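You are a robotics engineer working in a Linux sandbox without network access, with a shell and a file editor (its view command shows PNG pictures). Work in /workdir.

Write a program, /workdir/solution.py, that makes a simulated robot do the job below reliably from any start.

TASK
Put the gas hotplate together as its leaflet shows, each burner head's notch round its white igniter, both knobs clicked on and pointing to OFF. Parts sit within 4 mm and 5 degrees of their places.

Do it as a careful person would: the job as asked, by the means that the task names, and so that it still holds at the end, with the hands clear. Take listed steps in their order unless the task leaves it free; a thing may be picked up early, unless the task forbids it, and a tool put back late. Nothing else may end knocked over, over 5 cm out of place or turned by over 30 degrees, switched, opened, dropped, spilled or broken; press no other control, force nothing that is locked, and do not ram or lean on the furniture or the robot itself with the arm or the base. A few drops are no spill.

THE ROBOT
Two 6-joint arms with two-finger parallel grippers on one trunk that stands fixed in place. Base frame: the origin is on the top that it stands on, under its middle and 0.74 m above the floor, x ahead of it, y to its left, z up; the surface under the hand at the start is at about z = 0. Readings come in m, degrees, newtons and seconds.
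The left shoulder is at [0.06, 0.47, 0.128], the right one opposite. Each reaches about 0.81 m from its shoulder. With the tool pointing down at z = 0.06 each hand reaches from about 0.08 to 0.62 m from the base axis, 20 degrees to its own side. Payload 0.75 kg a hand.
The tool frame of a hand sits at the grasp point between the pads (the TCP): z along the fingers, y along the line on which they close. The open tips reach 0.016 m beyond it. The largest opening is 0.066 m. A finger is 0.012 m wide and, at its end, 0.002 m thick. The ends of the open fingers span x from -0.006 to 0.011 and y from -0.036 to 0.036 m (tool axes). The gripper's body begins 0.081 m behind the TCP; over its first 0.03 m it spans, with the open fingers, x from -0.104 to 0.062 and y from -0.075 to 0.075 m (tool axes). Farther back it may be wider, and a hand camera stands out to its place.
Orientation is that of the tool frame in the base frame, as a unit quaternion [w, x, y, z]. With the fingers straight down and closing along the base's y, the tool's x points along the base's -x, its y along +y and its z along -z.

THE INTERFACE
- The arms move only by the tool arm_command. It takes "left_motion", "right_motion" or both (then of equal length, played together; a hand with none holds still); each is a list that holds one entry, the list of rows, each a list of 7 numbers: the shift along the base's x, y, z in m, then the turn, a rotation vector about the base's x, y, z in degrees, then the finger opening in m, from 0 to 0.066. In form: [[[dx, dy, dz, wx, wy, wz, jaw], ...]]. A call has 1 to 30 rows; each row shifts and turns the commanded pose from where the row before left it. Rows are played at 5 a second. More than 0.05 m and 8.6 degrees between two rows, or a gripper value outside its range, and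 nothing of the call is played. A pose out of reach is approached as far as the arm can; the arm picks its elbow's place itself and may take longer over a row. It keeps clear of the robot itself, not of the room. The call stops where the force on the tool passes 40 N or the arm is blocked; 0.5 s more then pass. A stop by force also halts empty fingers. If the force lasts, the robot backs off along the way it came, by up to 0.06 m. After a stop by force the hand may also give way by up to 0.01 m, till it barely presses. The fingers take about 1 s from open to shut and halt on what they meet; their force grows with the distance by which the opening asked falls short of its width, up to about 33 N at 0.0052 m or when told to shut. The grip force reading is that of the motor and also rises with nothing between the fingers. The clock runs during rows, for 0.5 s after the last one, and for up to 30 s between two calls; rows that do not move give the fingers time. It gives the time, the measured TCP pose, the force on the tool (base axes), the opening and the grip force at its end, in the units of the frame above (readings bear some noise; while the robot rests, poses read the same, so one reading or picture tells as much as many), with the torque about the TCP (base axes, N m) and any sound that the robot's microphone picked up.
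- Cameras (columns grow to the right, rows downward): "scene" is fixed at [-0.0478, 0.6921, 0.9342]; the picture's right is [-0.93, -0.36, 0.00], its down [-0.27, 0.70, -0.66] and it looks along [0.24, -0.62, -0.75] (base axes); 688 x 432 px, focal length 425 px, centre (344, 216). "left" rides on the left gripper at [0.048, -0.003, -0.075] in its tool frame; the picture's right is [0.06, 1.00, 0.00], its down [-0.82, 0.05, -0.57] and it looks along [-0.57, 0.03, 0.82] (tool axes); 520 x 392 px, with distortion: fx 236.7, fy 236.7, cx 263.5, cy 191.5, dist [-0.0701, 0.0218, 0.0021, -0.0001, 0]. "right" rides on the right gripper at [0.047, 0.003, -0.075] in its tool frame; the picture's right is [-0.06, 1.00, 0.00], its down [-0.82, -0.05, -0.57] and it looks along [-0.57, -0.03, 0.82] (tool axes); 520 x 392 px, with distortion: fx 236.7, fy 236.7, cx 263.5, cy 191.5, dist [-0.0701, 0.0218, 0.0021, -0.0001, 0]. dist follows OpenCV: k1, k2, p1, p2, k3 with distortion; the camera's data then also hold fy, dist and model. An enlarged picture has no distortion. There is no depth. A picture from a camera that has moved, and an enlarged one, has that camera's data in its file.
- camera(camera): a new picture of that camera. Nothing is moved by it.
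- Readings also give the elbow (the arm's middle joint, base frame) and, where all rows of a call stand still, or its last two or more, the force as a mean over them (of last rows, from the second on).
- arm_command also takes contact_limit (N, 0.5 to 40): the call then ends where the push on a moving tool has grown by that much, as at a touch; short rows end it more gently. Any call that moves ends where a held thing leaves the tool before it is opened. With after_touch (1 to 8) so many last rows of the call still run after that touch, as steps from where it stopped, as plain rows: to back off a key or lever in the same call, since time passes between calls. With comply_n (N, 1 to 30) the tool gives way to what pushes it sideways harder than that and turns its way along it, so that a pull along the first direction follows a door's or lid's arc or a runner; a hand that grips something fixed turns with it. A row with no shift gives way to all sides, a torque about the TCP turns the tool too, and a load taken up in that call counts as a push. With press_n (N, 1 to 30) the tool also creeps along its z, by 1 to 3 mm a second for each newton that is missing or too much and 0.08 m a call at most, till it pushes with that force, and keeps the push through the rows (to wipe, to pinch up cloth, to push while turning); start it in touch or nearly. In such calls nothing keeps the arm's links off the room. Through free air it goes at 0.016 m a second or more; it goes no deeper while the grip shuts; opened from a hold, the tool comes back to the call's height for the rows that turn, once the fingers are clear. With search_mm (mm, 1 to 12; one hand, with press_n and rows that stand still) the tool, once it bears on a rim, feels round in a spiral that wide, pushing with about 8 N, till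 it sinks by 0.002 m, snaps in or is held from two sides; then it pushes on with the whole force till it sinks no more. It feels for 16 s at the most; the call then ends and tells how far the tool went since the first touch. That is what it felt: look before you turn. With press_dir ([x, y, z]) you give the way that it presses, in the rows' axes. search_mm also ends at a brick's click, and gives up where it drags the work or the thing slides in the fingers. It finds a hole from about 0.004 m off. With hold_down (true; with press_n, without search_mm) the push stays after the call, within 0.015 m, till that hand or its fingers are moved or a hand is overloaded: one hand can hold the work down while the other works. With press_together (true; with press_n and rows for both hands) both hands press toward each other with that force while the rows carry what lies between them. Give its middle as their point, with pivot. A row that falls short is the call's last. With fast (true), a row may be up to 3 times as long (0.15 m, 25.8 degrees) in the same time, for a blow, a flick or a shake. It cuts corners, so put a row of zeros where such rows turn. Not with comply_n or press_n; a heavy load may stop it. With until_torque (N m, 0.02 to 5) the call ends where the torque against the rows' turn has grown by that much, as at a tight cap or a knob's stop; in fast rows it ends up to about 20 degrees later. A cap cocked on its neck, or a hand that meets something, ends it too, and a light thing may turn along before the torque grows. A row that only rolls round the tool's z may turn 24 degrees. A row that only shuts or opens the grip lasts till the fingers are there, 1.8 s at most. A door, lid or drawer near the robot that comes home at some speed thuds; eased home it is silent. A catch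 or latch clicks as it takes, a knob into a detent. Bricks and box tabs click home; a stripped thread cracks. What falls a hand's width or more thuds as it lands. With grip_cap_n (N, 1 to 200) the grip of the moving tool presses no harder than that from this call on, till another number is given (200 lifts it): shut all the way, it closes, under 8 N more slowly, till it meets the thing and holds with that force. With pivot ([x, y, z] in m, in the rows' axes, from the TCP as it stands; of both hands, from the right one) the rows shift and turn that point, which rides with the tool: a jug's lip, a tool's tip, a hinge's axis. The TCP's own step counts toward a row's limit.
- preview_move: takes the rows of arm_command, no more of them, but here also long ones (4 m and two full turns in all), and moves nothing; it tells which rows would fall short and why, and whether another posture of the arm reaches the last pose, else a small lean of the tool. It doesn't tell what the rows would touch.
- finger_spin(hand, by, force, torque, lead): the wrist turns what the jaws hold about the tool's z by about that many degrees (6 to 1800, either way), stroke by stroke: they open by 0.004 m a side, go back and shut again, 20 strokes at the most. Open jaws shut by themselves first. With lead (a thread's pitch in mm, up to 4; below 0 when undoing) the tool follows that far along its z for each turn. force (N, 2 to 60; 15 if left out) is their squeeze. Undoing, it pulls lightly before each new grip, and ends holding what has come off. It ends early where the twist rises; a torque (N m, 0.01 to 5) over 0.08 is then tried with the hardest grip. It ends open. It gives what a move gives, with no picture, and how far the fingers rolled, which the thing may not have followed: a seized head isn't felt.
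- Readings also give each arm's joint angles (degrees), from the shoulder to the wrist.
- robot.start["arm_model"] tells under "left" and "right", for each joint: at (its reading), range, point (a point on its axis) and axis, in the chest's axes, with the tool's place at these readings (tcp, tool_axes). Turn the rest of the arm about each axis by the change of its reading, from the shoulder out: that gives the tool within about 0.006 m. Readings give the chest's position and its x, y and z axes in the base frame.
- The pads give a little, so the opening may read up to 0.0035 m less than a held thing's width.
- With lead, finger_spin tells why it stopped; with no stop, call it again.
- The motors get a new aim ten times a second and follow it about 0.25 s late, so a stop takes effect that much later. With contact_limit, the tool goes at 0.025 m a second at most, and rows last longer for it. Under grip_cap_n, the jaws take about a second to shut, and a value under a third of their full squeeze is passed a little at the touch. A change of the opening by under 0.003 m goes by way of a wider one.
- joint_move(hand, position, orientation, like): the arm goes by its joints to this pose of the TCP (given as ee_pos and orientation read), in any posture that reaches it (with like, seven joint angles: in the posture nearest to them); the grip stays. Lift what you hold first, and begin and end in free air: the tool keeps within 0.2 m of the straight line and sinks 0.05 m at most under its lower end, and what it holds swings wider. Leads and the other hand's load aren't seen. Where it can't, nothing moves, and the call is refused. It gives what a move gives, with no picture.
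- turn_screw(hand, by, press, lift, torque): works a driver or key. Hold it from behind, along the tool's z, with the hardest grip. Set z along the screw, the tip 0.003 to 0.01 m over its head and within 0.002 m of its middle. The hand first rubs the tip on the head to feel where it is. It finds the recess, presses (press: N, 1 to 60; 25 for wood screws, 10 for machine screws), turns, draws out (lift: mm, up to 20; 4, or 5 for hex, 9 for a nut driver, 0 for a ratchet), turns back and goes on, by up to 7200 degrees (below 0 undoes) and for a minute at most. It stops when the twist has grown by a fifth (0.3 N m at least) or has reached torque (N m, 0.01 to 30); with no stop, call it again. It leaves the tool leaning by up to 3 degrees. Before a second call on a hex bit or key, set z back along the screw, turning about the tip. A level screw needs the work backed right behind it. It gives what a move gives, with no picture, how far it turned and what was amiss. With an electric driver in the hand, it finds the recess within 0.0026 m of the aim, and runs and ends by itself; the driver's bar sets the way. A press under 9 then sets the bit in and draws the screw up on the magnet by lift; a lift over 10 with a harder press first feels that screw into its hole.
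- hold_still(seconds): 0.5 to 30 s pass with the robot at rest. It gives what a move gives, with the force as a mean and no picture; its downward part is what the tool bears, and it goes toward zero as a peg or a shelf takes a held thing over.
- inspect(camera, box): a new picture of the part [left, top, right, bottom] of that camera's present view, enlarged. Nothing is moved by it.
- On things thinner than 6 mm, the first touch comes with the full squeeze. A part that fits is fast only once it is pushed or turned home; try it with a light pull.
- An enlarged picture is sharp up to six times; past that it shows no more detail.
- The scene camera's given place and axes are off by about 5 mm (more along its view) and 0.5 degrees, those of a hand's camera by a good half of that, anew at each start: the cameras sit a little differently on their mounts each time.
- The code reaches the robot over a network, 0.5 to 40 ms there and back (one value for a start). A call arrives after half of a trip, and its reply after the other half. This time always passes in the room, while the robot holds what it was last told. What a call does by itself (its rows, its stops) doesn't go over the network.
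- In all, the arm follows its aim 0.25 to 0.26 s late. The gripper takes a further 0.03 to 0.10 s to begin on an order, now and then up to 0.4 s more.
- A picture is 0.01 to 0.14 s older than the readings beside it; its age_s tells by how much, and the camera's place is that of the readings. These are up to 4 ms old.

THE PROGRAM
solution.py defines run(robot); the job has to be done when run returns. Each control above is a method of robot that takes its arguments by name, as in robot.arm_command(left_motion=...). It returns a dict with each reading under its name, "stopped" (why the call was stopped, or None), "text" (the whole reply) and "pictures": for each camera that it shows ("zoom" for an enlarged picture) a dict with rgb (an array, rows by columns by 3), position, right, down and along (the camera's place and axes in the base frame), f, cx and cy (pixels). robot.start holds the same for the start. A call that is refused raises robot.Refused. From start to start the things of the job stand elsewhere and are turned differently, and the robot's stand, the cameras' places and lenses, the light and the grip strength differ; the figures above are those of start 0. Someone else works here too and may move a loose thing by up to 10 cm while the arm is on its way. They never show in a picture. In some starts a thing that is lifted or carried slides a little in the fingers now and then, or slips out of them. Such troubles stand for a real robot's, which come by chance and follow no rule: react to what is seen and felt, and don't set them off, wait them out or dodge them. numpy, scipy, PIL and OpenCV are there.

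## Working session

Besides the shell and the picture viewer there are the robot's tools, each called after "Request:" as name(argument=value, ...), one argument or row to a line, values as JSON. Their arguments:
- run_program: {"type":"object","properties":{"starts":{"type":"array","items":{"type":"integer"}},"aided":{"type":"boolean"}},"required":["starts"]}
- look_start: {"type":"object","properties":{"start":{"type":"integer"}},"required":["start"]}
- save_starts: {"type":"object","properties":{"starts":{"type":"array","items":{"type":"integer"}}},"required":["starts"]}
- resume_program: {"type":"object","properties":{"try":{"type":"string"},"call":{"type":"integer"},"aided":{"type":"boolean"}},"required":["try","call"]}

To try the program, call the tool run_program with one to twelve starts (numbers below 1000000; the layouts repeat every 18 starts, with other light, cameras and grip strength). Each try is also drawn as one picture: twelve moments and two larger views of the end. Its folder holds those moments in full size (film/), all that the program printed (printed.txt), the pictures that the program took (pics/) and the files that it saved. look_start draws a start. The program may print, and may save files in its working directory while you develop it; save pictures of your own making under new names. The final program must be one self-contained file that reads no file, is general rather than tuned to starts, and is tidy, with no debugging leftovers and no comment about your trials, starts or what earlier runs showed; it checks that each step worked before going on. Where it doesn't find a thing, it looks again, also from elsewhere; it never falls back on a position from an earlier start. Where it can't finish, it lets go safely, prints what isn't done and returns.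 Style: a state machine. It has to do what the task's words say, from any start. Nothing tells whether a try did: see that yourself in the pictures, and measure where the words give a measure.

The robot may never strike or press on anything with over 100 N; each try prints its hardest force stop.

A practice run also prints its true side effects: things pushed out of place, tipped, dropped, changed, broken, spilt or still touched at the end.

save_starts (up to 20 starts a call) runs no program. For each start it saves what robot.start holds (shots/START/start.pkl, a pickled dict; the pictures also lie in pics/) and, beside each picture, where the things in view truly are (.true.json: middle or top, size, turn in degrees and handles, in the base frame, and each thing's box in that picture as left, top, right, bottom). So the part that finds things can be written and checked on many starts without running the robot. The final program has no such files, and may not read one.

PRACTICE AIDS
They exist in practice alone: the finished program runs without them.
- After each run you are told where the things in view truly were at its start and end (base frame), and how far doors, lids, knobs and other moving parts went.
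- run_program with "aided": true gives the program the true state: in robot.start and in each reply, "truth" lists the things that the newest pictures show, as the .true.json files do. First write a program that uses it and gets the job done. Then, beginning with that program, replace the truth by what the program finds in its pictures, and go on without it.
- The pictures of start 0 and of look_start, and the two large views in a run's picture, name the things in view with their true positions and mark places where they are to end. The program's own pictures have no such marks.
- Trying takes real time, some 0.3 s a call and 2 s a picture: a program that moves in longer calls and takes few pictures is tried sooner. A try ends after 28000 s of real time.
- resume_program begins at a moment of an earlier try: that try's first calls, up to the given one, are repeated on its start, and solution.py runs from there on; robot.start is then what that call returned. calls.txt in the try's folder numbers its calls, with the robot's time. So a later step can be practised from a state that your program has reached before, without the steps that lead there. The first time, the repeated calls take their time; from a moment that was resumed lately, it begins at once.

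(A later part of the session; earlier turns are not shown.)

```bash
cd /workdir; cat src/g_find.py src/i_plan.py
```

```text
# --------------------------------------------------------------------------
# Finding and measuring things
# --------------------------------------------------------------------------

WORKTOP = np.array([[-80.0, -720.0], [800.0, 720.0]])
LYING = (10, 10, 2, 0.3, 0.3, 6)    # spread of a pose that rests on a level
LOOSE = (4, 4, 4, 4, 4, 4)          # spread of a pose that may be askew


class Overhead:
    """A view redrawn as seen square to a plane, in which to search for outlines that lie flat."""

    def __init__(self, view, grain, plane, low, high):
        self.view, self.grain, self.plane, self.fields = view, grain, plane, {}
        self.grid = np.dstack(np.meshgrid(*[np.arange(a, b, grain, dtype=np.float32)
                                            for a, b in zip(low, high)]))
        scale = view.scale_at(view.on_level(view.size / 2, plane[2, 3])[0])
        self.tone = cv2.GaussianBlur(view.tone, (0, 0), max(0.4 * grain * scale, 0.3))

    @classmethod
    def of_worktop(cls, view, grain):
        seen = view.on_level(block((0, view.size[0]), (0, view.size[1]), (0,))[:, :2], 0)
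        seen = np.vstack([seen, view.on_level(view.project(seen), 110)])[:, :2]
        low = np.clip(seen.min(0), WORKTOP[0], WORKTOP[1] - 50)
        return cls(view, grain, np.eye(4), low, np.clip(seen.max(0), low + 50, WORKTOP[1]))

    def field(self, z):
        if z not in self.fields:
            view = self.view
            pixels = view.project_plane(self.plane @ pose((0, 0, z)), self.grid)
            field = edge_field(view.sample(self.tone, pixels))
            self.fields[z] = field * view.free(pixels)[..., None]
        return self.fields[z]

    def search(self, plan, level, yaws, least, count):
        """Up to count (score, pose) of an outline that stands on a level, best first."""
        plan = np.vstack(plan)
        best = np.full(self.grid.shape[:2], -1, np.float32)
        best_yaw = np.zeros_like(best)
        for yaw in yaws:
            rot, score = turn(z=yaw)[:2, :2], 0
            for z in np.unique(plan[:, 2]):
                edges = plan[plan[:, 2] == z]
                normals = (edges[:, 3:5] @ rot.T)[:, ::-1] * [1, -1]
                score += len(edges) / len(plan) * match(
                    self.field(level + z), edges[:, :2] @ rot.T / self.grain, normals)
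            score = cv2.GaussianBlur(score, (0, 0), 0.7)
            best_yaw[score > best] = yaw
            best = np.maximum(best, score)
        found = []
        while len(found) < count and best.max() > least:
            _, score, _, (col, row) = cv2.minMaxLoc(best)
            place = pose((*self.grid[row, col], level), turn(z=best_yaw[row, col]))
            found.append((score, self.plane @ place))
            cv2.circle(best, (col, row), int(np.abs(plan[:, :2]).max() / self.grain), -1, -1)
        return found


def search_askew(view, kind, near, reach):
    """Poses, the likeliest first, in which a part may lie at any slant and height near a place."""
    grain = min(kind.radius / 15, 2.4)
    half = np.full(2, reach + kind.radius)
    yaws = range(0, 90, 5) if kind is GRATE else (0,)
    found = []
    for slant in range(0, 34 if kind is GRATE else 56, 11):
        for bearing in np.linspace(0, 360, max(slant // 2, 1), endpoint=False):
            plane = pose((*near[:2], 50), turn(z=bearing) @ turn(y=slant))
            overhead = Overhead(view, grain, plane, -half, half)
            depth = 50 + 0.7 * reach * np.sin(np.radians(slant))
            for level in np.arange(-depth, depth, 13).round():
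                found += overhead.search(kind.plan, level, yaws, 0.15, 3)
    return [frame for _, frame in sorted(found, key=lambda entry: -entry[0])]


def around(kind, frame, margin):
    """Points that enclose a part."""
    return apply(frame, drum(kind.radius + margin, 0, kind.height))


def redness(view, frame):
    """The share of red where a knob's skirt would be."""
    pixels = view.project(apply(frame, circle(13, 12, 24)[:, :3]))
    red, green, blue = view.sample(view.rgb, pixels[None])[0].astype(float).T
    free = view.free(pixels)
    return np.sum((red > 1.9 * np.maximum(green, blue)) & free) / max(free.sum(), 1)


def facing(view, kind, frame):
    """The frame turned about its axis to where the part's marks show best."""
    marks = Shape([kind.marks], kind.shape.solid, [])
    width = max(0.6 * view.scale_at(frame[:3, 3]), 1.0)

    def score(turned):
        _, points, pixels, normals = view.outline(marks, turned)
        if not len(points):
            return 0.0
        offset, clarity = view.edges_across(pixels, normals, int(2 * width) + 1)
        return (clarity * np.exp(-0.5 * (offset / width) ** 2)).max(1).sum()

    return max((frame @ pose(rot=turn(z=yaw)) for yaw in range(0, 360, 3)), key=score)


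def measure(view, kind, guess, reach, spread, turned=False):
    """Fits a part that is within reach mm of a guess; if turned, it may point any way."""
    fits = []
    if not kind.period:
        spread = (*spread[:5], 0.01)
    for start in (guess, view.slide(kind.shape, guess, reach)[0]):
        middle = apply(start, (0, 0, kind.height / 2))
        level = apply(guess, (0, 0, kind.height / 2))[2]
        start = pose(view.on_level(view.project(middle), level)[0] - middle) @ start
        if turned and kind.marks is not None:
            centred = Fit([view], kind.shape, start, spread).frame
            start = facing(view, kind, centred)
        fits.append(Fit([view], kind.shape, start, spread))
    best = max(fits, key=lambda fit: fit.support).frame
    ray = best[:3, 3] - view.frame[:3, 3]
    for start in (guess, pose(-0.03 * ray) @ best, pose(0.03 * ray) @ best):
        fits.append(Fit([view], kind.shape, start, spread, slack=0.5))
    return max(fits, key=lambda fit: fit.support)


def measure_tipped(view, kind, guess, reach, pivot):
    """Fits a part that may have tipped about a pivot: far about its y, less so about its x."""
    best = measure(view, kind, guess, reach, LOOSE)
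    near, far = np.arange(-20, 21, 5), np.arange(30, 61, 10)
    for swing in sorted(block(near, np.r_[near, far, -far], (0,)), key=norm)[1:]:
        if best.support > 0.74:
            break
        fit = measure(view, kind, pivot @ pose(rot=turn(*swing)) @ inv(pivot) @ guess, 6, LOOSE)
        if fit.support > best.support + 0.05 and fit.count > 50:
            best = fit
    return best


def measure_load(arm, kind):
    """Measures how a part sits in a hand, where it may have slid or swung; gives the view."""
    view = arm.look(around(kind, arm.tool @ arm.grip, 8))
    fit = measure_tipped(view, kind, arm.tool @ arm.grip, 8, arm.tool @ pose(FINGERTIP - (0, 0, 3)))
    if fit.support < 0.6:
        return None
    arm.grip = inv(arm.tool) @ fit.frame
    return view


def in_place(kind, frame, seat, most_twist):
    """Whether a part's pose is that of its seat, with some room to spare."""
    off = frame[:3, 3] - seat[:3, 3]
    twist = abs(wrap(yaw_of(frame) - yaw_of(seat), kind.period)) if kind.period else 0
    return norm(off[:2]) < 3.3 and abs(off[2]) < 2.2 and tilt_of(frame) < 4 and twist < most_twist


def believable(view, kind, fit):
    """Whether a fit has found a part of this kind, seen well enough to be sure."""
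    eye = view.frame[:3, 3] - fit.frame[:3, 3]
    in_view = view.free(view.project(around(kind, fit.frame, 0))).mean()
    if fit.count < (60 if in_view > 0.6 else 200) or unit(eye)[2] < 0.55:
        return False
    return fit.support > 0.68 and (redness(view, fit.frame) > 0.5) == (kind is KNOB)


# --------------------------------------------------------------------------
# Choosing who takes which part where, and by which hold
# --------------------------------------------------------------------------

CRAMPED = 100    # cost of a hold at which a finger may brush something


@dataclass(eq=False)
class Errand:
    part: Part
    arm: Arm
    hold: Hold
    tool: np.ndarray      # the tool's pose in the part's frame
    target: np.ndarray    # the part's pose at the end
    burner: int           # 0 if the part is only put down for the next hand
    cost: float
    misses: int = 0       # times that the part has not gone in
    setbacks: int = 0
    fast: bool = False    # whether a knob has withstood a pull

    def gap_fits(self):
        """Whether the shut fingers are as far apart as the part is wide."""
        return max(self.hold.width - 6, 0.6) < self.arm.gap < self.hold.width + 5

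    def clicked(self):
        heard = any(sound in self.arm.sounds for sound in ("snap", "click"))
        return self.part.kind is KNOB and bool(self.burner) and (heard or self.fast)

    def askew(self):
        """Degrees by which the part has tipped in the fingers."""
        return tilt_of(self.tool @ self.arm.grip)

    def goal(self):
        """The tool's pose at the end; a part that has tipped far is left to right itself."""
        return self.target @ (inv(self.arm.grip) if self.askew() < 15 else self.tool)

    def has_worsened(self, bench):
        """Whether the hold is much harder to take, as the part now lies, than was reckoned."""
        tool = self.part.frame @ self.tool
        now = awkwardness(bench, self.arm, self.part, tool, self.hold.opening)
        return now > self.cost + CRAMPED / 2 and not self.clicked()


def awkwardness(bench, arm, part, tool, gap):
    """How cramped the arm and the hand are at a pose; infinite if it is impossible."""
    if norm(tool[:2, 3] - arm.shoulder[:2]) > 760:
        return np.inf
    room = arm.room(tool)
    if room < 5 or arm.room(raised(tool, 70)) < 2.5:
        return np.inf
    points = apply(tool, hand_points(gap))
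    clear = bench.clearance(points, part)
    if foot_clearance(tool, gap) < 40:
        clear = min(clear, foot_clearance(arm.chain.forward(arm.posture(tool))[0], gap))
    if clear < -3 or points[:, 2].min() < min(part.frame[2, 3], 0) + 1:
        return np.inf
    slope = np.degrees(np.arcsin(tool[2, 1]))
    mishaps = sum(norm(between(tool, mishap)) < 12 for mishap in bench.mishaps)
    return (10 / min(room, 25) + (10 / (min(clear, 25) + 2) if clear > 1 else CRAMPED + 1 - clear)
            + abs(arm.posture(tool)[5]) / 600 + (slope / 15) ** 2
            + 1.5 * mishaps + CRAMPED * (mishaps // 2))


def plan_errand(bench, arm, part, target, burner, leans):
    """The easiest way for an arm to take a part to a pose, or None."""
    kind, errands = part.kind, []
    period = kind.period if burner or kind is GRATE else 0
    for lean in leans:
        for hold in kind.holds:
            angles = np.arange(0, 360, hold.step)
            taking, leaving = (
                np.array([awkwardness(bench, arm, part, frame @ hold.tool(angle, lean), gap)
                          for angle in angles])
                for frame, gap in ((part.frame, hold.opening),
                                   (target, hold.width if burner else hold.opening)))
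            if kind is HEAD and burner:    # the camera has to see the notch
                leaving += np.where(np.abs(wrap(angles)) > 50, np.inf, np.abs(wrap(angles)) / 200)
            costs = taking[:, None] + leaving + abs(lean) / 20 + hold.cost
            if period:
                costs[(angles[:, None] - angles) % period > 0] = np.inf
            first, last = np.unravel_index(costs.argmin(), costs.shape)
            errands.append(Errand(part, arm, hold, hold.tool(angles[first], lean),
                                  target @ pose(rot=turn(z=angles[last] - angles[first])),
                                  burner, costs.min()))
    return easiest(errands)


def easiest(errands):
    return min((errand for errand in errands if errand and np.isfinite(errand.cost)),
               key=lambda errand: errand.cost, default=None)


def plan_seating(bench, part, burners):
    return easiest(plan_errand(bench, arm, part, bench.seat(part.kind, burner), burner, (0,))
                   for burner in burners for arm in bench.arms)


def first_roomy(errands):
    """The first errand that leaves the fingers room, or else the easiest of them all."""
    best = None
    for errand in errands:
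        best = easiest([best, errand])
        if best and best.cost < CRAMPED:
            break
    return best


def free_spots(bench, part, arms):
    """The four roomiest places on the worktop that these arms all reach."""
    outline = np.vstack([part.kind.shape.edges[::3, :3], [(0, 0, 5)]])
    outline = np.vstack([outline * (scale, scale, 0.5) for scale in (1.05, 0.6)])
    grain = 1 if len(arms) > 1 else 3
    rated = []
    for at in block(range(84, 480, 6 * grain), range(-480, 481, 10 * grain), (0,)):
        spot = pose(at, bench.plate[:3, :3])
        stretch = max(norm(at[:2] - arm.shoulder[:2]) for arm in arms)
        stretch -= norm(part.kind.holds[0].at[:2])
        away = norm(at - part.frame[:3, 3])
        if 230 < stretch < 560 and away > 30:
            clear = bench.clearance(apply(spot, outline), part)
            if clear > 8:
                rated.append((min(clear, 45) - max(stretch - 490, 0) / 6 - away / 500, spot))
    chosen = []
    for _, spot in sorted(rated, key=lambda entry: -entry[0]):
        if len(chosen) < 4 and all(norm(spot[:2, 3] - other[:2, 3]) > 22 for other in chosen):
            chosen.append(spot)
    return chosen


def plan_moving(bench, part, burners=()):
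    """An errand that puts a part on the worktop, from where it can be taken to these burners."""
    arms, lying = bench.nearest_arms(part.frame[:3, 3]), part.frame
    spots = free_spots(bench, part, arms if burners else arms[:1])

    def by_way_of(spot, arm, leans):
        errand = plan_errand(bench, arm, part, spot, 0, leans)
        if errand and burners:
            part.frame = errand.target
            onward = plan_seating(bench, part, burners)
            part.frame = lying
            errand.cost += onward.cost if onward else np.inf
        return errand

    return first_roomy(easiest(by_way_of(spot, arm, leans) for spot in spots)
                       for arm in arms for leans in ((0,), (10, -10, 20, -20), (30, -30, 40, -40)))


def neighbours(bench, frame, radius):
    """The parts within a radius of a pose, the uppermost first."""
    near = [part for part in bench.parts
            if norm(part.frame[:2, 3] - frame[:2, 3]) < radius + 0.7 * part.kind.radius]
    return sorted(near, key=lambda part: -part.frame[2, 3] - part.kind.height)


def options(bench, kind, burners):
    """Errands that help to get parts of a kind onto these burners, the most direct first."""
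    later = LEAFLET_ORDER[LEAFLET_ORDER.index(kind) + 1:]
    for burner in burners:
        for part in neighbours(bench, bench.seat(kind, burner), 0.8 * kind.radius):
            if part.kind in later and part.frame[2, 3] > PLATE_HEIGHT / 2:
                yield plan_moving(bench, part)
                return
    loose = [part for part in bench.parts if part.kind is kind and not part.burner]
    loose = [part for part in loose if not part.lies_flat] or loose
    direct = easiest(plan_seating(bench, part, burners) for part in loose)
    if direct and not direct.hold.cost:
        yield direct
    yield easiest([direct] + [plan_moving(bench, part, burners) for part in loose])
    for part in loose:
        if not part.lies_flat:
            yield plan_moving(bench, part)
        for place in (part.frame, bench.plate @ pose((-200, 0, 0))):
            for other in neighbours(bench, place, kind.radius + 60):
                if other is not part and not other.burner:
                    yield plan_moving(bench, other)
```

```bash
cd /workdir; cat src/h_bench.py; cat dev/x_foot.py
```

```text
# --------------------------------------------------------------------------
# What is known of the worktop
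# --------------------------------------------------------------------------

AHEAD = [60, 0, 460, 300]    # the part of a hand's picture that the fingers leave fairly free


@dataclass(eq=False)
class Part:
    kind: Kind
    frame: np.ndarray
    burner: int = 0    # 1 or -1 once it sits on the left or the right burner

    @property
    def lies_flat(self):
        """Whether it lies level on the worktop."""
        return self.frame[2, 3] < 8 and tilt_of(self.frame) < 5


class Bench:
    """The hotplate, the leaflet, the parts, and the cameras' ways of finding them."""

    def __init__(self, robot):
        self.robot = robot
        self.arms = [Arm(robot, side) for side in ("left", "right")]
        self.lens = robot.start["pictures"]["scene"]
        self.scene_frame = camera_frame(self.lens)
        self.plate = self.leaflet = None
        self.parts = []
        self.hints = []      # (kind, place) at which a lacking part may be
        self.mishaps = []    # poses of the tool at which something went wrong

    def scene(self, points=None):
        """The scene camera's view, enlarged on some points."""
        box = box_round(View(self.lens, self.scene_frame), points)
        picture = self.robot.inspect(camera="scene", box=box)["pictures"]["zoom"]
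        view = View(picture, self.scene_frame)
        for arm in self.arms:
            view.hide(arm.hulls(), np.eye(4))
        return view

    def clearance(self, points, but=None):
        """How far the points stay from everything but the worktop and one part."""
        things = [(part.kind.shape, part.frame) for part in self.parts if part is not but]
        things += [(PLATE, self.plate), (LEAFLET, self.leaflet)]
        distances = [shape.solid(*apply(inv(frame), points).T).min()
                     for shape, frame in things if frame is not None]
        return min(stand_solid(*points.T).min(), *distances, 1000)

    def travel(self, arm, goal, load=None):
        """Takes the hand over a pose by the lowest way that keeps it and its load clear."""
        points = hand_points(arm.gap)
        if load:
            points = np.vstack([points, apply(arm.grip, load.kind.shape.edges[::3, :3]),
                                apply(arm.grip, np.vstack(load.kind.shape.hulls)[::3])])
        start, ways = arm.tool, []
        for level in (45, 70, 95, 110, 125, 160, 200):
            ends = [raised(end, max(level - apply(end, points)[:, 2].min(), 0))
                    for end in (start, goal)]
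            for radius in (None, 480, 400, 300):
                way = [arm.drawn_in(end, np.inf) for end in ends]
                way[1:1] = [arm.drawn_in(end, radius) for end in ends if radius]
                if min(map(arm.room, way)) < 2:
                    continue
                path = arm.route(way, 25)[len(arm.route(way[:1], 25)) - 1:]
                swept = np.vstack([apply(arm.tool_at(joints), points) for joints in path])
                ways.append((self.clearance(swept, load), way))
                if ways[-1][0] > 18:
                    break
            if ways and ways[-1][0] > 18:
                break
        if not ways or max(clear for clear, _ in ways) < 3:
            raise Trouble("no clear way for the hand")
        best = max(clear for clear, _ in ways)
        way = next(way for clear, way in ways if clear > min(best - 2, 18))
        for _ in range(4):
            if way[0][2, 3] - arm.tool[2, 3] > 5:
                arm.move(way[0])
        arm.move(*way[1:], speed=22 if load else 40)

    @staticmethod
    def station(arm, angle, radius, height, pitch):
        """A pose given round the arm's shoulder, the angle counting toward the other arm."""
        rot = turn(z=-np.sign(arm.shoulder[1]) * angle)
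        return pose(np.r_[arm.shoulder[:2], height] + rot @ (radius, 0, 0),
                    rot @ turn(y=-pitch) @ TOOL_DOWN)

    def park(self, arm):
        """Takes the hand up and over to its own side."""
        arm.fix = np.eye(4)
        rest = self.station(arm, -22, 340, 190, 0)
        if norm(between(arm.tool, rest)) > 30:
            self.travel(arm, rest)

    def call_on(self, arm):
        """Gives an arm the worktop to itself, and opens its hand."""
        for other in self.arms:
            if other is not arm:
                self.park(other)
        arm.fix, arm.jaw = np.eye(4), arm.OPEN

    def nearest_arms(self, point):
        return sorted(self.arms, key=lambda arm: norm(point[:2] - arm.shoulder[:2]))

    def lookouts(self):
        """Ways to look at the middle of the worktop: the scene camera, then each hand's."""
        yield self.scene
        for arm in self.arms:
            self.call_on(arm)
            self.travel(arm, self.station(arm, 60, 300, 300, 15))
            yield arm.look

    def hotplate(self):
        """The shape of the hotplate with the parts that sit on it."""
        return joined(PLATE, [(part.kind.shape, inv(self.plate) @ part.frame)
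                              for part in self.parts if part.burner])

    def find_plate(self, look):
        """Searches a camera's view for the hotplate; tells whether it is found."""
        overhead = Overhead.of_worktop(look(), grain=3.5)
        for _, guess in overhead.search(PLATE_PLAN, PLATE_HEIGHT, range(0, 360, 2), 0.15, 2):
            fit = Fit([look(apply(guess, 1.08 * PLATE.hulls[0]))], self.hotplate(), guess,
                      (20, 20, 15, 3, 3, 5), slack=5)
            if fit.support > 0.5 and fit.count > 200:
                self.move_plate(pose((*fit.frame[:2, 3], PLATE_HEIGHT), turn(z=yaw_of(fit.frame))))
                return True
        return False

    def move_plate(self, frame):
        for part in self.parts:
            if part.burner:
                part.frame = frame @ inv(self.plate) @ part.frame
        self.plate = frame

    def plate_has_moved(self):
        view, shape = self.scene(apply(self.plate, 1.1 * PLATE.hulls[0])), self.hotplate()
        fit = Fit([view], shape, self.plate, (10, 10, 1, 0.3, 0.3, 2), slack=4)
        shift = norm(between(self.plate, fit.frame)[:2])
        return fit.count > 250 and (fit.support < 0.4 or shift > 9)

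    def find_leaflet(self, look):
        """Looks for the board behind the hotplate, so as to keep the hands off it."""
        view = look(apply(self.plate, block((80, 400), (-380, 380), (-62, 210))))
        view.hide(PLATE.hulls, self.plate)
        starts = []
        for x, y, yaw in block((130, 190), (-100, 0, 100), range(-9, 10, 3)):
            guess = self.plate @ pose((x, y, -PLATE_HEIGHT), turn(z=yaw))
            start, score = view.slide(LEAFLET, guess, 70)
            middle = apply(start, (76, 0, 132))
            shift = view.on_level(view.project(middle), 132)[0] - middle
            starts.append((score, pose(shift) @ start))
        starts.sort(key=lambda entry: -entry[0])
        fit = max((Fit([view], LEAFLET, start, (50, 50, 0.3, 0.03, 0.03, 8), slack=10)
                   for _, start in starts[:8]), key=lambda fit: fit.support)
        if fit.support > 0.45:
            self.leaflet = fit.frame
        return fit.support > 0.45

    def sight_fingers(self, arm):
        """Corrects the camera's place on the hand by where it sees the fingertips."""
        shifts = []
        for opening in (66, 45, 30):
            arm.set_jaw(opening)
            fingers = finger_shape(arm.gap)
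            view = arm.look(apply(arm.tool, block((-8, 18), (-42, 42), (-8, 18))))
            view.frame = arm.given_mount
            view.hidden[:] = 0
            view.smooth = np.minimum(view.smooth, 230) / 5
            starts = [view.slide(fingers, pose(depth * view.frame[:3, 2]), 8)[0]
                      for depth in (-4, 0, 4)]
            fit = max((Fit([view], fingers, np.eye(4), (4, 4, 4, 0.1, 0.1, 0.3), start=start)
                       for start in starts), key=lambda fit: fit.support)
            if fit.support > 0.6:
                shifts.append(between(np.eye(4), fit.frame))
        arm.set_jaw(arm.OPEN)
        if shifts:
            arm.mount = inv(moved(np.eye(4), np.median(shifts, axis=0))) @ arm.given_mount
        return bool(shifts)

    def aim(self, arm, target, distance, yaw, pitch):
        """Points a hand's camera at a place, if it can; yaw counts from straight out."""
        rot = turn(z=arm.outward(target) + yaw) @ turn(y=-pitch) @ TOOL_DOWN
        camera = pose(rot=rot) @ arm.mount
        goal = arm.drawn_in(pose(target - distance * camera[:3, 2] - camera[:3, 3], rot), np.inf)
        if arm.room(goal) < 2 or self.clearance(apply(goal, hand_points(arm.OPEN))) < 35:
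            return False
        self.travel(arm, goal)
        return True

    def sight_plate(self, arm):
        """Views the hotplate from several postures; gives (arm, joints, hotplate in camera)."""
        side = np.sign(apply(inv(self.plate), arm.shoulder)[1])
        sightings, fingers_seen = [], False
        self.call_on(arm)
        for x, y, distance, yaw, pitch in (
                (-30, 30, 230, 50, -5), (-60, 0, 190, 55, -5), (-30, 60, 200, -70, -10),
                (-40, 60, 270, -10, 15), (-30, 80, 180, 0, -20), (-30, 70, 200, 120, -10),
                (-40, 70, 220, 80, 12)):
            if not self.aim(arm, apply(self.plate, (x, side * y, 0)), distance, side * yaw, pitch):
                continue
            fingers_seen = fingers_seen or self.sight_fingers(arm)
            view = arm.look(box=AHEAD)
            fits = []
            for twist in (-4, 0, 4):
                start = view.slide(PLATE, self.plate @ pose(rot=turn(z=twist)), 45)[0]
                fits.append(Fit([view], PLATE, start, (20, 20, 20, 6, 6, 6), slack=5))
            fit = max(fits, key=lambda fit: fit.support)
            if fit.support > 0.6 and fit.count > 200:
                sightings.append((arm, arm.joints, inv(view.frame) @ fit.frame))
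        self.park(arm)
        return sightings if fingers_seen else []

    def calibrate(self, sightings):
        """Solves for the joint offsets and the hotplate's pose; gives the mean miss in mm."""
        def unpack(values):
            plate = moved(self.plate, np.r_[values[:2], 0, 0, 0, values[2]])
            own = dict(zip(self.arms, values[3:].reshape(2, 12)))
            return (plate, {arm: own[arm][:6] for arm in own},
                    {arm: moved(np.eye(4), own[arm][6:]) @ arm.mount for arm in own})

        def misses(values):
            plate, offsets, mounts = unpack(values)
            return np.array([
                between(plate, arm.chain.forward(joints + offsets[arm])[0] @ mounts[arm] @ seen)
                for arm, joints, seen in sightings])

        spread = np.r_[15, 15, 2, np.tile([2, 0.7, 0.7, 4, 4, 5, 0.2, 0.2, 0.2, 0.3, 0.3, 0.2], 2)]
        noise = np.array([0.5, 0.5, 0.5, 0.15, 0.15, 0.15])
        values = least_squares(lambda v: np.r_[(misses(v) / noise).ravel(), v / spread],
                               np.zeros(len(spread)), loss="soft_l1", f_scale=2).x
        miss = norm(misses(values)[:, :3], axis=1).mean()
        plate, offsets, mounts = unpack(values)
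        self.move_plate(plate)
        for arm in self.arms:
            arm.offsets, arm.mount = offsets[arm], mounts[arm]
        return miss

    def correct_scene_camera(self):
        """Shifts and turns the scene camera so that it sees the hotplate where it is."""
        view, shape = self.scene(apply(self.plate, 1.15 * PLATE.hulls[0])), self.hotplate()
        start = view.slide(shape, self.plate, 35)[0]
        fit = Fit([view], shape, start, (20, 20, 15, 3, 3, 5), slack=5)

        def misses(step):
            placed = moved(self.scene_frame, step) @ inv(self.scene_frame) @ fit.frame
            return np.r_[between(self.plate, placed) / (1, 1, 1, 0.3, 0.3, 0.1),
                         step / (6, 6, 6, 0.5, 0.5, 0.5)]

        if fit.support > 0.5:
            self.scene_frame = moved(self.scene_frame, least_squares(misses, np.zeros(6)).x)

    def lacking(self):
        return [kind for kind in LEAFLET_ORDER if sum(p.kind is kind for p in self.parts) < 2]

    def taken(self, kind, frame):
        """Whether something known is already where this part would be."""
        middle = apply(frame, (0, 0, kind.height / 2))
        fixtures = [(PLATE, self.plate)] + [(LEAFLET, self.leaflet)] * (self.leaflet is not None)
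        if any(shape.solid(*apply(inv(place), middle)) < 3 for shape, place in fixtures):
            return True
        if any(norm(middle[:2] - arm.shoulder[:2]) < 90 for arm in self.arms):
            return True
        return any(norm(middle[:2] - part.frame[:2, 3]) < 0.6 * max(kind.radius, part.kind.radius)
                   for part in self.parts)

    def rests(self, kind, frame, within):
        """Whether a new part at this pose would lie on something, neither afloat nor sunk in."""
        if any(part.kind is kind and norm(part.frame[:3, 3] - frame[:3, 3]) < kind.height
               for part in self.parts):
            return False
        points = apply(frame, np.vstack([kind.shape.edges[::3, :3], *kind.shape.hulls]))
        lowest, clear = points[:, 2].min(), self.clearance(points)
        on_worktop = abs(lowest) < within + 4 and clear > -within
        return on_worktop or (0 < lowest < 110 and abs(clear) < within)

    def add(self, kind, frame):
        self.parts.append(Part(kind, frame))
        self.hints = [(hinted, place) for hinted, place in self.hints
                      if hinted is not kind or norm(place[:2] - frame[:2, 3]) > 60]

    def forget(self, part, place):
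        """Takes a part for lost, to be looked for near a place."""
        if part in self.parts:
            self.parts.remove(part)
            self.hints.insert(0, (part.kind, place))

    def spot(self, arm):
        """Adds the parts that a hand sees lying on the worktop, each checked in a close view."""
        view = arm.look()
        view.hide(PLATE.hulls, self.plate)
        overhead = Overhead.of_worktop(view, grain=1.25)
        for kind in (PAN, GRATE, KNOB, HEAD, CAP):
            if kind not in self.lacking():
                continue
            yaws = range(0, 90, 3) if kind is GRATE else (0,)
            for _, guess in overhead.search(kind.plan, 0, yaws, 0.25, 4):
                if kind not in self.lacking() or self.taken(kind, guess):
                    continue
                if (redness(view, guess) > 0.5) != (kind is KNOB):
                    continue
                close = arm.look(around(kind, guess, 20))
                fit = measure(close, kind, guess, 8, LYING, turned=True)
                if self.taken(kind, fit.frame):
                    continue
                if believable(close, kind, fit):
                    self.add(kind, fit.frame)
                elif fit.support > 0.75 and fit.count > 60:
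                    self.hints.append((kind, fit.frame[:3, 3]))

    def spot_askew(self, arm, kind, near, reach=110):
        """Adds a part that a hand sees near a place, lying on or against something."""
        view = arm.look(drum(reach + kind.radius, 0, 90, near[:2]))
        guesses = []
        for guess in search_askew(view, kind, near, reach):
            if len(guesses) < 30 and self.rests(kind, guess, within=14):
                if sum(norm(guess[:3, 3] - other[:3, 3]) < 15 for other in guesses) < 6:
                    guesses.append(guess)
        fits = [measure(view, kind, guess, 5, LOOSE, turned=True) for guess in guesses]
        fits = [fit for fit in fits if fit.support > 0.5 and self.rests(kind, fit.frame, within=7)]
        for fit in sorted(fits, key=lambda fit: -fit.support * min(fit.count, 120))[:3]:
            close = arm.look(around(kind, fit.frame, 15))
            guess = measure(close, kind, fit.frame, 3, LOOSE, turned=True).frame
            fit = measure_tipped(close, kind, guess, 3, guess)
            if believable(close, kind, fit) and self.rests(kind, fit.frame, within=5):
                self.add(kind, fit.frame)
                return

    def sweep(self, arm, stations):
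        """Looks down on the worktop from some stations, as long as a part is lacking."""
        for station in stations:
            if self.lacking():
                self.call_on(arm)
                self.travel(arm, self.station(arm, *station))
                self.spot(arm)

    def circle_round(self, place, distance):
        """Takes the nearer hand's camera to up to three sides of a place, yielding at each."""
        arm, sides = self.nearest_arms(place)[0], 0
        self.call_on(arm)
        side = np.sign(arm.shoulder[1])
        for yaw, pitch in ((0, -15), (110, -10), (-70, -10), (55, -5), (-120, -15), (0, 12)):
            if sides < 3 and self.aim(arm, place, distance, side * yaw, pitch):
                sides += 1
                yield arm

    def follow_hints(self):
        """Looks closely at the places where a lacking part may be."""
        for _ in range(8):
            self.hints = [hint for hint in self.hints if hint[0] in self.lacking()]
            if not self.hints:
                return
            (kind, place), known = self.hints.pop(0), len(self.parts)
            for arm in self.circle_round(np.r_[place[:2], 40], 240):
                self.spot(arm)
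                if len(self.parts) == known:
                    self.spot_askew(arm, kind, place)
                if len(self.parts) > known:
                    break
            self.hints = [(hinted, other) for hinted, other in self.hints
                          if hinted is not kind or norm(other[:2] - place[:2]) > 40]

    def seated(self, kind, burner):
        return next((p for p in self.parts if p.kind is kind and p.burner == burner), None)

    def seat(self, kind, burner):
        """The pose in which a part belongs; a cap goes by its head."""
        seat = self.plate @ pose((kind.seat[0], burner * BURNER_Y, kind.seat[1]))
        if kind is CAP and self.seated(HEAD, burner):
            seat[:2, 3] = apply(self.seated(HEAD, burner).frame, (0, 0, HEAD.height))[:2]
        return seat

    def take_bearings(self, arm, views):
        """Corrects the arm by where the hotplate shows in its views; tells whether it does."""
        shape = self.hotplate()
        starts = (self.plate, views[0].slide(shape, self.plate, 12)[0])
        fit = max((Fit(views, shape, self.plate, (5, 5, 5, 0.1, 0.1, 0.5), start=start)
                   for start in starts), key=lambda fit: fit.support)
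        if fit.support < 0.5 or fit.count < 60:
            return False
        arm.fix = self.plate @ inv(fit.frame) @ arm.fix
        return True

    def misplaced(self, burner):
        """The parts of a burner that most views of it do not show in their places."""
        parts = [self.seated(kind, burner) for kind in reversed(LEAFLET_ORDER)]
        votes = {part: 0 for part in parts if part}
        middle = apply(self.plate, (-20, burner * BURNER_Y, 10))
        for arm in self.circle_round(middle, 190) if votes else ():
            if not self.take_bearings(arm, [arm.look(box=AHEAD)]):
                continue
            for count, part in enumerate(votes):
                view = arm.look(around(part.kind, part.frame, 8))
                for above in list(votes)[:count]:
                    view.hide(above.kind.shape.hulls, above.frame, margin=0.5)
                fit = measure(view, part.kind, part.frame, 2, (2, 2, 1, 1, 1, 3))
                if fit.count > 50:
                    right = in_place(part.kind, fit.frame, self.seat(part.kind, burner), 4.7)
                    votes[part] += 1 if right and fit.support > 0.5 else -1
        return [part for part, vote in votes.items() if vote < 0]


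def run(robot):
    A=Assembly(robot); b=A.bench; A.locate(); A.calibrate()
    b.lacking=lambda: [GRATE] if sum(p.kind is GRATE for p in b.parts)<2 else []
    arm=b.arms[1]; b.sweep(arm,STATIONS)
    for trial in range(2):
        part=min((p for p in b.parts if p.kind is GRATE),key=lambda p:p.frame[0,3])
        e=plan_seating(b,part,[-1]); e.burner=0; e.target=levelled(part.frame); A.errand=e
        try:
            A.approach()
            goal=part.frame@e.tool; arm.settle(goal,.6); arm.lower(goal,4,0); arm.set_jaw(43); arm.set_jaw(0); arm.grip=inv(arm.tool)@part.frame
            if trial:
                arm.rise(3); out=unit((part.frame[:3,3]-arm.shoulder)*(1,1,0)); t=arm.tool
                arm.move(pose(28*out)@arm.tool,speed=8); print('## drawn',between(t,arm.tool).round(1),arm.force)
                e.target=pose(28*out)@e.target
            t=arm.tool
            for h in (0,3,6,9,12,16,20,25,30,40):
                if h: arm.move(raised(t,h))
                measure_load(arm,GRATE); b.scene(drum(130,0,100,(70,-380)))
                print('##',trial,h,between(t,arm.tool).round(1),between(inv(e.tool),arm.grip).round(1),arm.gap,arm.force)
            A.put_down()
        except Trouble as x: print('##',x)
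        arm.grip=None; arm.set_jaw(52); arm.rise(40)
        b.forget(part,part.frame[:3,3]); b.follow_hints()
```

```bash
cd /workdir; cat dev/spy.py; cat dev/p.sh dev/ev.sh; grep -n "VERIFY" runs/018_start48/printed.txt | head -40
```

```text
# ---- development only ----
import pickle, time, traceback
class Spy:
    def __init__(s, robot):
        s._r = robot; s.start = robot.start; s.Refused = robot.Refused; s.log = []; s.notes = []; s.truth = robot.start.get('truth'); s.t = 0
    def __getattr__(s, name):
        def call(**k):
            r = getattr(s._r, name)(**k)
            e = {a: b for a, b in r.items() if a not in ('pictures', 'text')}
            e.update(n=len(s.log) + 1, call=name, args=k, tag=None, pics={c: {a: b for a, b in p.items() if a != 'rgb'} for c, p in r.get('pictures', {}).items()})
            s.log.append(e); s.t = r.get('time', s.t)
            if r.get('truth') and e['pics']: s.truth = r['truth']
            odd = {a: b for a, b in r.items() if a not in s.start and 'mean force' not in a and 'allow' not in a and 'times;' not in a and 'so far' not in a and a not in ('truth', 'taken')}
            if odd: say('REPLY', odd)
            return r
        return call
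SPY = None
def say(*a):
    print(f'[{len(SPY.log)} {SPY.t:.0f}s]', *[np.round(x, 2) if isinstance(x, (np.ndarray, float)) else x for x in a])
def note(what, **k):
    SPY.notes.append(dict(what=what, n=len(SPY.log), **k))
def vec(F): return between(np.eye(4), F)
def hook(owner, name, after):
    f = getattr(owner, name) if not isinstance(owner, dict) else owner[name]
    def g(*a, **k):
        r = f(*a, **k); after(r, *a, **k); return r
    g.__name__ = name
    if isinstance(owner, dict): owner[name] = g
    else: setattr(owner, name, g)
def _looked(v, arm, *a, **k):
    v.n = len(SPY.log); SPY.log[-1].update(frame=v.frame, tool=arm.tool, gap=arm.gap, side=arm.side, joints=arm.joints)
def _scened(v, b, *a, **k):
    v.n = len(SPY.log); SPY.log[-1].update(frame=v.frame)
def true_of(kind, F):
    T = [t for t in SPY.truth or [] if kind.name in t['name']]
    if not T: return ''
    c = apply(F, (0, 0, kind.height / 2)); t = min(T, key=lambda t: norm(np.array(t['centre']) * 1000 - c))
    return f"| truth off {np.round(c - np.array(t['centre']) * 1000, 1)} yaw {wrap(yaw_of(F) - t['yaw'] - 90, kind.period) if kind.period else 0:.1f} tilt {t['tilt']}"
def _measured(fit, view, kind, guess, reach, spread, turned=False):
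    note('measure', view=view.n, frame=view.frame, kind=kind.name, guess=guess, reach=reach, spread=spread, turned=turned, out=fit.frame, support=fit.support)
    if QUIET: return
    if not turned or fit.support > .45: say('  meas', kind.name, 'sup', fit.support, fit.count, 'at', fit.frame[:3, 3].round(1), f'yaw {yaw_of(fit.frame):.1f} tilt {tilt_of(fit.frame):.1f} d', between(guess, fit.frame).round(1), true_of(kind, fit.frame))
def _moved(r, arm, *goals, **k):
    note('move', side=arm.side, err=between(goals[-1], arm.tool), joints=arm.joints, want=arm.posture(goals[-1]), lag=arm.lag, force=arm.force, k=k, at=arm.tool[:3, 3])
hook(Arm, 'look', _looked); hook(Bench, 'scene', _scened); hook(globals(), 'measure', _measured); hook(Arm, 'move', _moved)
hook(Bench, 'calibrate', lambda r, b, s: say('calib', len(s), 'miss', r, 'plate', vec(b.plate), *[(a.offsets.round(1), between(a.given_mount, a.mount).round(1)) for a in b.arms]))
hook(Bench, 'find_leaflet', lambda r, b, look: (note('leaflet', plate=b.plate, leaflet=b.leaflet), say('leaflet', None if b.leaflet is None else (apply(b.leaflet, (96, 0, 0)).round(), round(yaw_of(b.leaflet) - 90)))))
def _wrap_state(name):
    f = getattr(Assembly, name)
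    def g(self):
        e = self.errand
        say(name.upper(), *((e.part.kind.name, e.arm.side, 'burner', e.burner, 'from', e.part.frame[:3, 3].round(), 'to', e.target[:3, 3].round(), f'cost {e.cost:.2f} lean {180 - tilt_of(e.tool):.0f} yaws {yaw_of(e.part.frame @ e.tool):.0f} {yaw_of(e.target @ e.tool):.0f}') if name == 'approach' else ()))
        note('state', name=name, kind=e and e.part.kind.name)
        try: r = f(self)
        except Trouble: raise
        except Exception:
            print(traceback.format_exc()); raise
        if name == 'verify': say('  off target', between(e.target, e.part.frame).round(1), 'seated', e.part.burner)
        if name in ('align', 'insert', 'click', 'put_down') and e.arm.grip is not None: say('  miss', e.arm.miss(e.target @ inv(e.arm.grip)), 'gap', e.arm.gap)
        return r
    setattr(Assembly, name, g)
for _s in State:
    if _s is not State.DONE: _wrap_state(_s.name.lower())
hook(Assembly, 'look_at_load', lambda r, a, **k: say('    grip vs plan', between(inv(a.errand.tool), a.errand.arm.grip).round(1), 'gap', a.errand.arm.gap))
_tb = Bench.take_bearings
FITS = []
hook(Fit, '__init__', lambda r, f, *a, **k: FITS.append(f))
def _take_bearings(b, arm, views, *a, **k):
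    t = arm.tool; FITS.clear(); r = _tb(b, arm, views, *a, **k); f = max(FITS, key=lambda f: f.support)
    for view in views: note('bearings', view=view.n, frame=view.frame, out=f.frame, plate=b.plate, parts=[(p.kind.name, p.frame) for p in b.parts if p.burner], hidden=np.packbits(view.hidden), ok=r)
    say('  bearings', r, 'sup', f.support, f.count, between(t, arm.tool)); return r
Bench.take_bearings = _take_bearings
def _trace(name):
    f = getattr(Arm, name)
    def g(arm, *a, **k):
        n = len(SPY.notes); t = arm.tool; f0 = arm.force[2]
        try: return f(arm, *a, **k)
        finally:
            M = [m for m in SPY.notes[n:] if m['what'] == 'move']
            z0 = a[0][2, 3] if name == 'lower' else t[2, 3]
            if M: say(' ', name, f'{t[2, 3] - z0:.1f}/{f0:.0f}', ' '.join(f"{m['at'][2] - z0:.1f}/{m['force'][2]:.0f}" for m in M), 'stray', max(norm(m['at'][:2] - t[:2, 3]) for m in M))
    setattr(Arm, name, g)
_trace('lower'); _trace('rise')
QUIET = []
def _quiet(owner, name, tell):
    f = owner[name] if isinstance(owner, dict) else getattr(owner, name)
    def g(*a, **k):
        QUIET.append(1); n = len(SPY.notes); t = time.process_time()
        try: r = f(*a, **k)
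        finally: QUIET.pop()
        tell(r, [m for m in SPY.notes[n:] if m['what'] == 'measure'], time.process_time() - t, *a, **k); return r
    if isinstance(owner, dict): owner[name] = g
    else: setattr(owner, name, g)
_quiet(globals(), 'measure_load', lambda r, M, t, arm, kind: say('  load', kind.name, bool(r), 'sup', M[0]['support'], max(m['support'] for m in M), len(M), 'at', (arm.tool @ arm.grip)[:3, 3].round(1), 'd', between(M[0]['guess'], arm.tool @ arm.grip).round(1), true_of(kind, arm.tool @ arm.grip)))
_quiet(Bench, 'spot_askew', lambda r, M, t, b, arm, kind, near: say('  askew', kind.name, 'near', np.round(near), len(M), 'best', max([m['support'] for m in M] + [0.0]), f'cpu {t:.0f}'))
hook(Bench, 'add', lambda r, b, kind, F: say('  ADD', kind.name, F[:3, 3].round(1), f'tilt {tilt_of(F):.0f}', true_of(kind, F)))
_phm = Bench.plate_has_moved
def _plate_has_moved(b):
    FITS.clear(); r = _phm(b); f = FITS[-1]
    say('  plate moved', r, 'sup', f.support, f.count, between(b.plate, f.frame)); return r
Bench.plate_has_moved = _plate_has_moved
_run = run
def run(robot):
    global SPY
    np.set_printoptions(suppress=True, linewidth=200, legacy='1.25')
    SPY = Spy(robot); t = time.time()
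    try: _run(SPY)
    except Exception: print(traceback.format_exc())
    finally:
        pickle.dump(SPY.log, open('log.pkl', 'wb')); pickle.dump(SPY.notes, open('notes.pkl', 'wb'))
        print(f'real {time.time() - t:.0f} s, cpu {time.process_time():.0f} s, pictures', sum(bool(e['pics']) for e in SPY.log)); print('.' + ' ' * 2500 + '.')
#!/bin/bash
# p.sh run from to : compact print of calls from..to
awk -v a=${2:-0} -v b=${3:-99999} '{ if (match($0,/^\[[0-9]+/)) n=substr($0,2,RLENGTH-1)+0; if (n>=a && n<=b) print }' /workdir/runs/$1/printed.txt | sed -E 's/ [0-9]+s\]/]/; s/ +/ /g; s/\[ /[/g; s/ \]/]/g; s/burner (head|cap)/\1/; s/drip //; s/truth off/T/' | cut -c1-${W:-210}
#!/bin/bash
# ev.sh NNN : the program's own prints per start
for d in /workdir/runs/$1_start*; do echo "== $(basename $d)"; awk '{ if (match($0,/^\[[0-9]+/)) n=substr($0,2,RLENGTH-1)+0; else if (length($0)<400) print n": "$0 }' $d/printed.txt | sed 's/; the commanded pose.*//' | cut -c1-130 | head -${2:-14}; done
60:[161 238s] VERIFY
82:[226 324s] VERIFY
124:[322 442s] VERIFY
156:[406 543s] VERIFY
330:[471 653s] VERIFY
366:[588 795s] VERIFY
398:[669 894s] VERIFY
430:[733 960s] VERIFY
462:[802 1032s] VERIFY
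494:[884 1118s] VERIFY
526:[960 1198s] VERIFY
558:[1041 1284s] VERIFY
590:[1122 1368s] VERIFY
622:[1192 1442s] VERIFY
654:[1264 1516s] VERIFY
686:[1349 1606s] VERIFY
718:[1427 1688s] VERIFY
750:[1497 1760s] VERIFY
782:[1568 1835s] VERIFY
814:[1639 1909s] VERIFY
846:[1708 1991s] VERIFY
879:[1794 2088s] VERIFY
901:[1853 2164s] VERIFY
933:[1934 2266s] VERIFY
969:[2026 2383s] VERIFY
991:[2087 2462s] VERIFY
1026:[2174 2568s] VERIFY
1088:[2290 2704s] VERIFY
1109:[2345 2775s] VERIFY
1141:[2437 2878s] VERIFY
1173:[2513 2966s] VERIFY
1206:[2591 3055s] VERIFY
```

```bash
cd /workdir; grep -A4 "VERIFY" runs/018_start48/printed.txt | grep -E "meas|off target" | sed -n 9,50p | sed -E 's/ +/ /g' | cut -c1-200; cat dev/show.py
```

```text
[409 544s] meas burner head sup 0.7 325 at [369.2 76. 61.2] yaw -1.3 tilt 0.4 d [-0.1 0.3 -0.5 -0.3 5.3 -2.3] | truth off [-0.8 3.1 -0.8] yaw 0.7 tilt 0
[473 654s] meas burner head sup 0.94 288 at [143.2 -9.7 0. ] yaw -103.9 tilt 0.5 d [ 5.2 0.3 0. 0.3 -0.5 0.1] | truth off [ 0.1 -0.7 0. ] yaw 1.1 tilt 0
[473 654s] off target [ 5.2 0.3 0. 0.3 -0.5 0.1] seated 0
[591 797s] meas burner head sup 0.91 324 at [ 372. -100.6 61.4] yaw 0.4 tilt 0.3 d [-0.2 -0.3 -0.3 -0.3 -0.2 -0.5] | truth off [ 2. 2.5 -0.6] yaw 1.4 tilt 0
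[591 797s] off target [-0.2 -0.3 -0.3 -0.3 -0.2 -0.5] seated -1
[672 896s] meas burner cap sup 0.94 140 at [369.7 75.6 74.3] yaw -14.0 tilt 3.6 d [ 0.5 -0.5 -2.5 -3.5 -0.3 -0. ] | truth off [-1.3 2.1 -2.2] yaw 0.0 tilt 0
[672 896s] off target [ 0.5 -0.5 -2.5 -3.5 -0.3 -0. ] seated 0
[736 961s] meas burner cap sup 0.9 142 at [368.4 75.6 74. ] yaw -14.0 tilt 3.4 d [-0.9 -0.5 -2.8 -3.3 -0.6 0.1] | truth off [-0.7 2.1 -2.5] yaw 0.0 tilt 0
[736 961s] off target [-0.9 -0.5 -2.8 -3.3 -0.6 0.1] seated 0
[805 1033s] meas burner cap sup 0.9 144 at [369.9 75.5 73.8] yaw -14.0 tilt 3.1 d [ 0.7 -0.7 -3. -3. -0.7 -0. ] | truth off [-1.2 1.9 -2.7] yaw 0.0 tilt 0
[805 1033s] off target [ 0.7 -0.7 -3. -3. -0.7 -0. ] seated 0
[887 1120s] meas burner cap sup 0.92 143 at [368.6 76. 73.8] yaw -14.0 tilt 3.4 d [-0.6 -0.1 -3. -3.3 -0.7 -0. ] | truth off [-0.4 2.4 -2.7] yaw 0.0 tilt 0
[887 1120s] off target [-0.6 -0.1 -3. -3.3 -0.7 -0. ] seated 0
[963 1199s] meas burner cap sup 0.9 143 at [369.9 75.7 73.9] yaw -14.0 tilt 3.5 d [ 0.6 -0.4 -2.9 -3.5 -0.4 -0. ] | truth off [-1.2 2.1 -2.6] yaw 0.0 tilt 0
[963 1199s] off target [ 0.6 -0.4 -2.9 -3.5 -0.4 -0. ] seated 0
[1044 1285s] meas burner cap sup 0.91 142 at [369.5 75.1 73.8] yaw -14.0 tilt 3.4 d [ 0.2 -1. -3. -3.3 -0.7 0. ] | truth off [-0.6 2.5 -2.7] yaw 0.0 tilt 0
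[1044 1285s] off target [ 0.2 -1. -3. -3.3 -0.7 0. ] seated 0
[1125 1370s] meas burner cap sup 0.9 144 at [369.2 75.3 73.7] yaw -14.0 tilt 3.3 d [-0. -0.8 -3.1 -3.1 -1. -0. ] | truth off [-0.9 1.8 -2.8] yaw 0.0 tilt 0
[1125 1370s] off target [-0. -0.8 -3.1 -3.1 -1. -0. ] seated 0
[1195 1443s] meas burner cap sup 0.89 142 at [368.6 76.2 73.9] yaw -13.9 tilt 3.7 d [-0.7 0.1 -2.9 -3.6 -0.5 0.2] | truth off [-1.5 1.7 -2.6] yaw 0.0 tilt 0
[1195 1443s] off target [-0.7 0.1 -2.9 -3.6 -0.5 0.2] seated 0
[1267 1517s] meas burner cap sup 0.9 142 at [369.9 74.2 73.8] yaw -14.0 tilt 3.2 d [ 0.6 -1.9 -3. -3.1 -0.7 -0. ] | truth off [-1.2 1.7 -2.7] yaw 0.0 tilt 0
[1267 1517s] off target [ 0.6 -1.9 -3. -3.1 -0.7 -0. ] seated 0
[1352 1607s] meas burner cap sup 0.91 141 at [369. 74.3 74. ] yaw -14.0 tilt 3.2 d [-0.2 -1.8 -2.8 -3.2 -0.7 -0. ] | truth off [-1.1 1.7 -2.5] yaw 0.0 tilt 0
[1352 1607s] off target [-0.2 -1.8 -2.8 -3.2 -0.7 -0. ] seated 0
[1430 1689s] meas burner cap sup 0.9 143 at [369.3 76. 73.8] yaw -14.0 tilt 3.2 d [ 0.1 -0.1 -3. -3. -0.9 -0. ] | truth off [-0.8 1.4 -2.8] yaw 0.0 tilt 0
[1430 1689s] off target [ 0.1 -0.1 -3. -3. -0.9 -0. ] seated 0
[1500 1761s] meas burner cap sup 0.88 144 at [370.8 74.6 73.8] yaw -14.0 tilt 2.9 d [ 1.5 -1.5 -3. -2.8 -0.8 -0. ] | truth off [-1.3 2. -2.7] yaw 0.0 tilt 0
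[1500 1761s] off target [ 1.5 -1.5 -3. -2.8 -0.8 -0. ] seated 0
[1571 1836s] meas burner cap sup 0.9 141 at [368.2 75.2 74. ] yaw -14.0 tilt 3.5 d [-1.1 -0.9 -2.8 -3.5 -0.4 0. ] | truth off [-0.9 1.7 -2.5] yaw 0.0 tilt 0
[1571 1836s] off target [-1.1 -0.9 -2.8 -3.5 -0.4 0. ] seated 0
[1642 1910s] meas burner cap sup 0.84 142 at [368.2 76.4 76.3] yaw -14.0 tilt 2.9 d [-1.1 0.3 -0.5 -2.2 -1.9 0. ] | truth off [-1.1 2.7 -0.2] yaw 0.0 tilt 0
[1642 1910s] off target [-1.1 0.3 -0.5 -2.2 -1.9 0. ] seated 1
[1711 1992s] meas burner cap sup 0.94 141 at [373.3 -99.6 76.4] yaw 91.0 tilt 1.7 d [ 1.4 0.9 -0.4 1. -1.3 -0. ] | truth off [ 2.1 2.3 -0.1] yaw 0.0 tilt 0
[1711 1992s] off target [ 1.4 0.9 -0.4 1. -1.3 -0. ] seated -1
[1797 2090s] meas grate sup 0.84 345 at [ 372.2 -100.8 56.7] yaw 91.1 tilt 0.2 d [-0.1 -0.6 0.2 -0.2 -0. 0.1] | truth off [ 2.2 3.3 -0.3] yaw 1.1 tilt 0
[1797 2090s] off target [-0.1 -0.6 0.2 -0.2 -0. 0.1] seated -1
[1855 2166s] meas grate sup 0.86 287 at [137. 39.1 -0.8] yaw 1.3 tilt 0.4 d [-1. -0.9 -0.8 -0.4 -0.1 0.4] | truth off [-0.1 -1.8 -0.8] yaw 1.3 tilt 0
[1855 2166s] off target [-1. -0.9 -0.8 -0.4 -0.1 0.4] seated 0
[1937 2267s] meas grate sup 0.8 364 at [369.4 74.7 56.4] yaw 90.6 tilt 0.4 d [ 0.1 -1.1 -0.1 -0.2 -0.3 -0.3] | truth off [-0.7 2.7 -0.6] yaw 0.6 tilt 0
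[1937 2267s] off target [ 0.1 -1.1 -0.1 -0.2 -0.3 -0.3] seated 1
[2029 2384s] meas knob sup 0.97 199 at [ 264.4 -102.1 64.9] yaw 1.1 tilt 0.5 d [ 0.2 -0. -0.6 -0.5 0. 0.1] | truth off [ 2.4 1.1 -1.6] yaw 1.1 tilt 0
"""show.py run n n ... : pictures with what was fitted on them"""
from core import *
import sys
KN={k.name:k for k in LEAFLET_ORDER}
def notes(run): return pickle.load(open(f'/workdir/runs/{run}/notes.pkl','rb'))
def view_of(L,n,frame=None):
    e=L[n-1]; v=View(pic(e),e['frame'] if frame is None else frame)
    if 'tool' in e: v.hide(finger_shape(e['gap']).hulls,v.frame@inv(e['frame'])@e['tool'],1.)
    return v
def show(run,ns,scale=1):
    L,P=load(run); N=notes(run); ims=[]
    for n in ns:
        if 'file' not in L[n-1]: continue
        v=view_of(L,n); items=[]
        for m in N:
            if m.get('view')!=n: continue
            C=v.frame@inv(m['frame'])
            if m['what']=='measure': items.append((KN[m['kind']].shape,C@m['out']))
            if m['what']=='bearings':
                items.append((joined(PLATE,[(KN[k].shape,inv(m['plate'])@F) for k,F in m['parts']]),C@m['out']))
                if len(items)==1: v.hidden=np.unpackbits(m['hidden'])[:v.hidden.size].reshape(v.hidden.shape)
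        im=draw(v,items,scale); cv2.putText(im,f'{run} {n}',(4,14),0,.45,(0,255,255)); ims.append(im)
    return ims
if __name__=='__main__':
    ims=[]; run=None
    for a in sys.argv[1:]:
        if 'start' in a: run=a
        else: ims+=show(run,range(int(a.split('-')[0]),int(a.split('-')[-1])+1))
    mont(ims,min(len(ims),3 if len(ims)<7 else 4),'/workdir/pics/m1.png')
```

```bash
cd /workdir/dev; python3 show.py 018_start48 805 1642 1711
```

```text
(no output)
```

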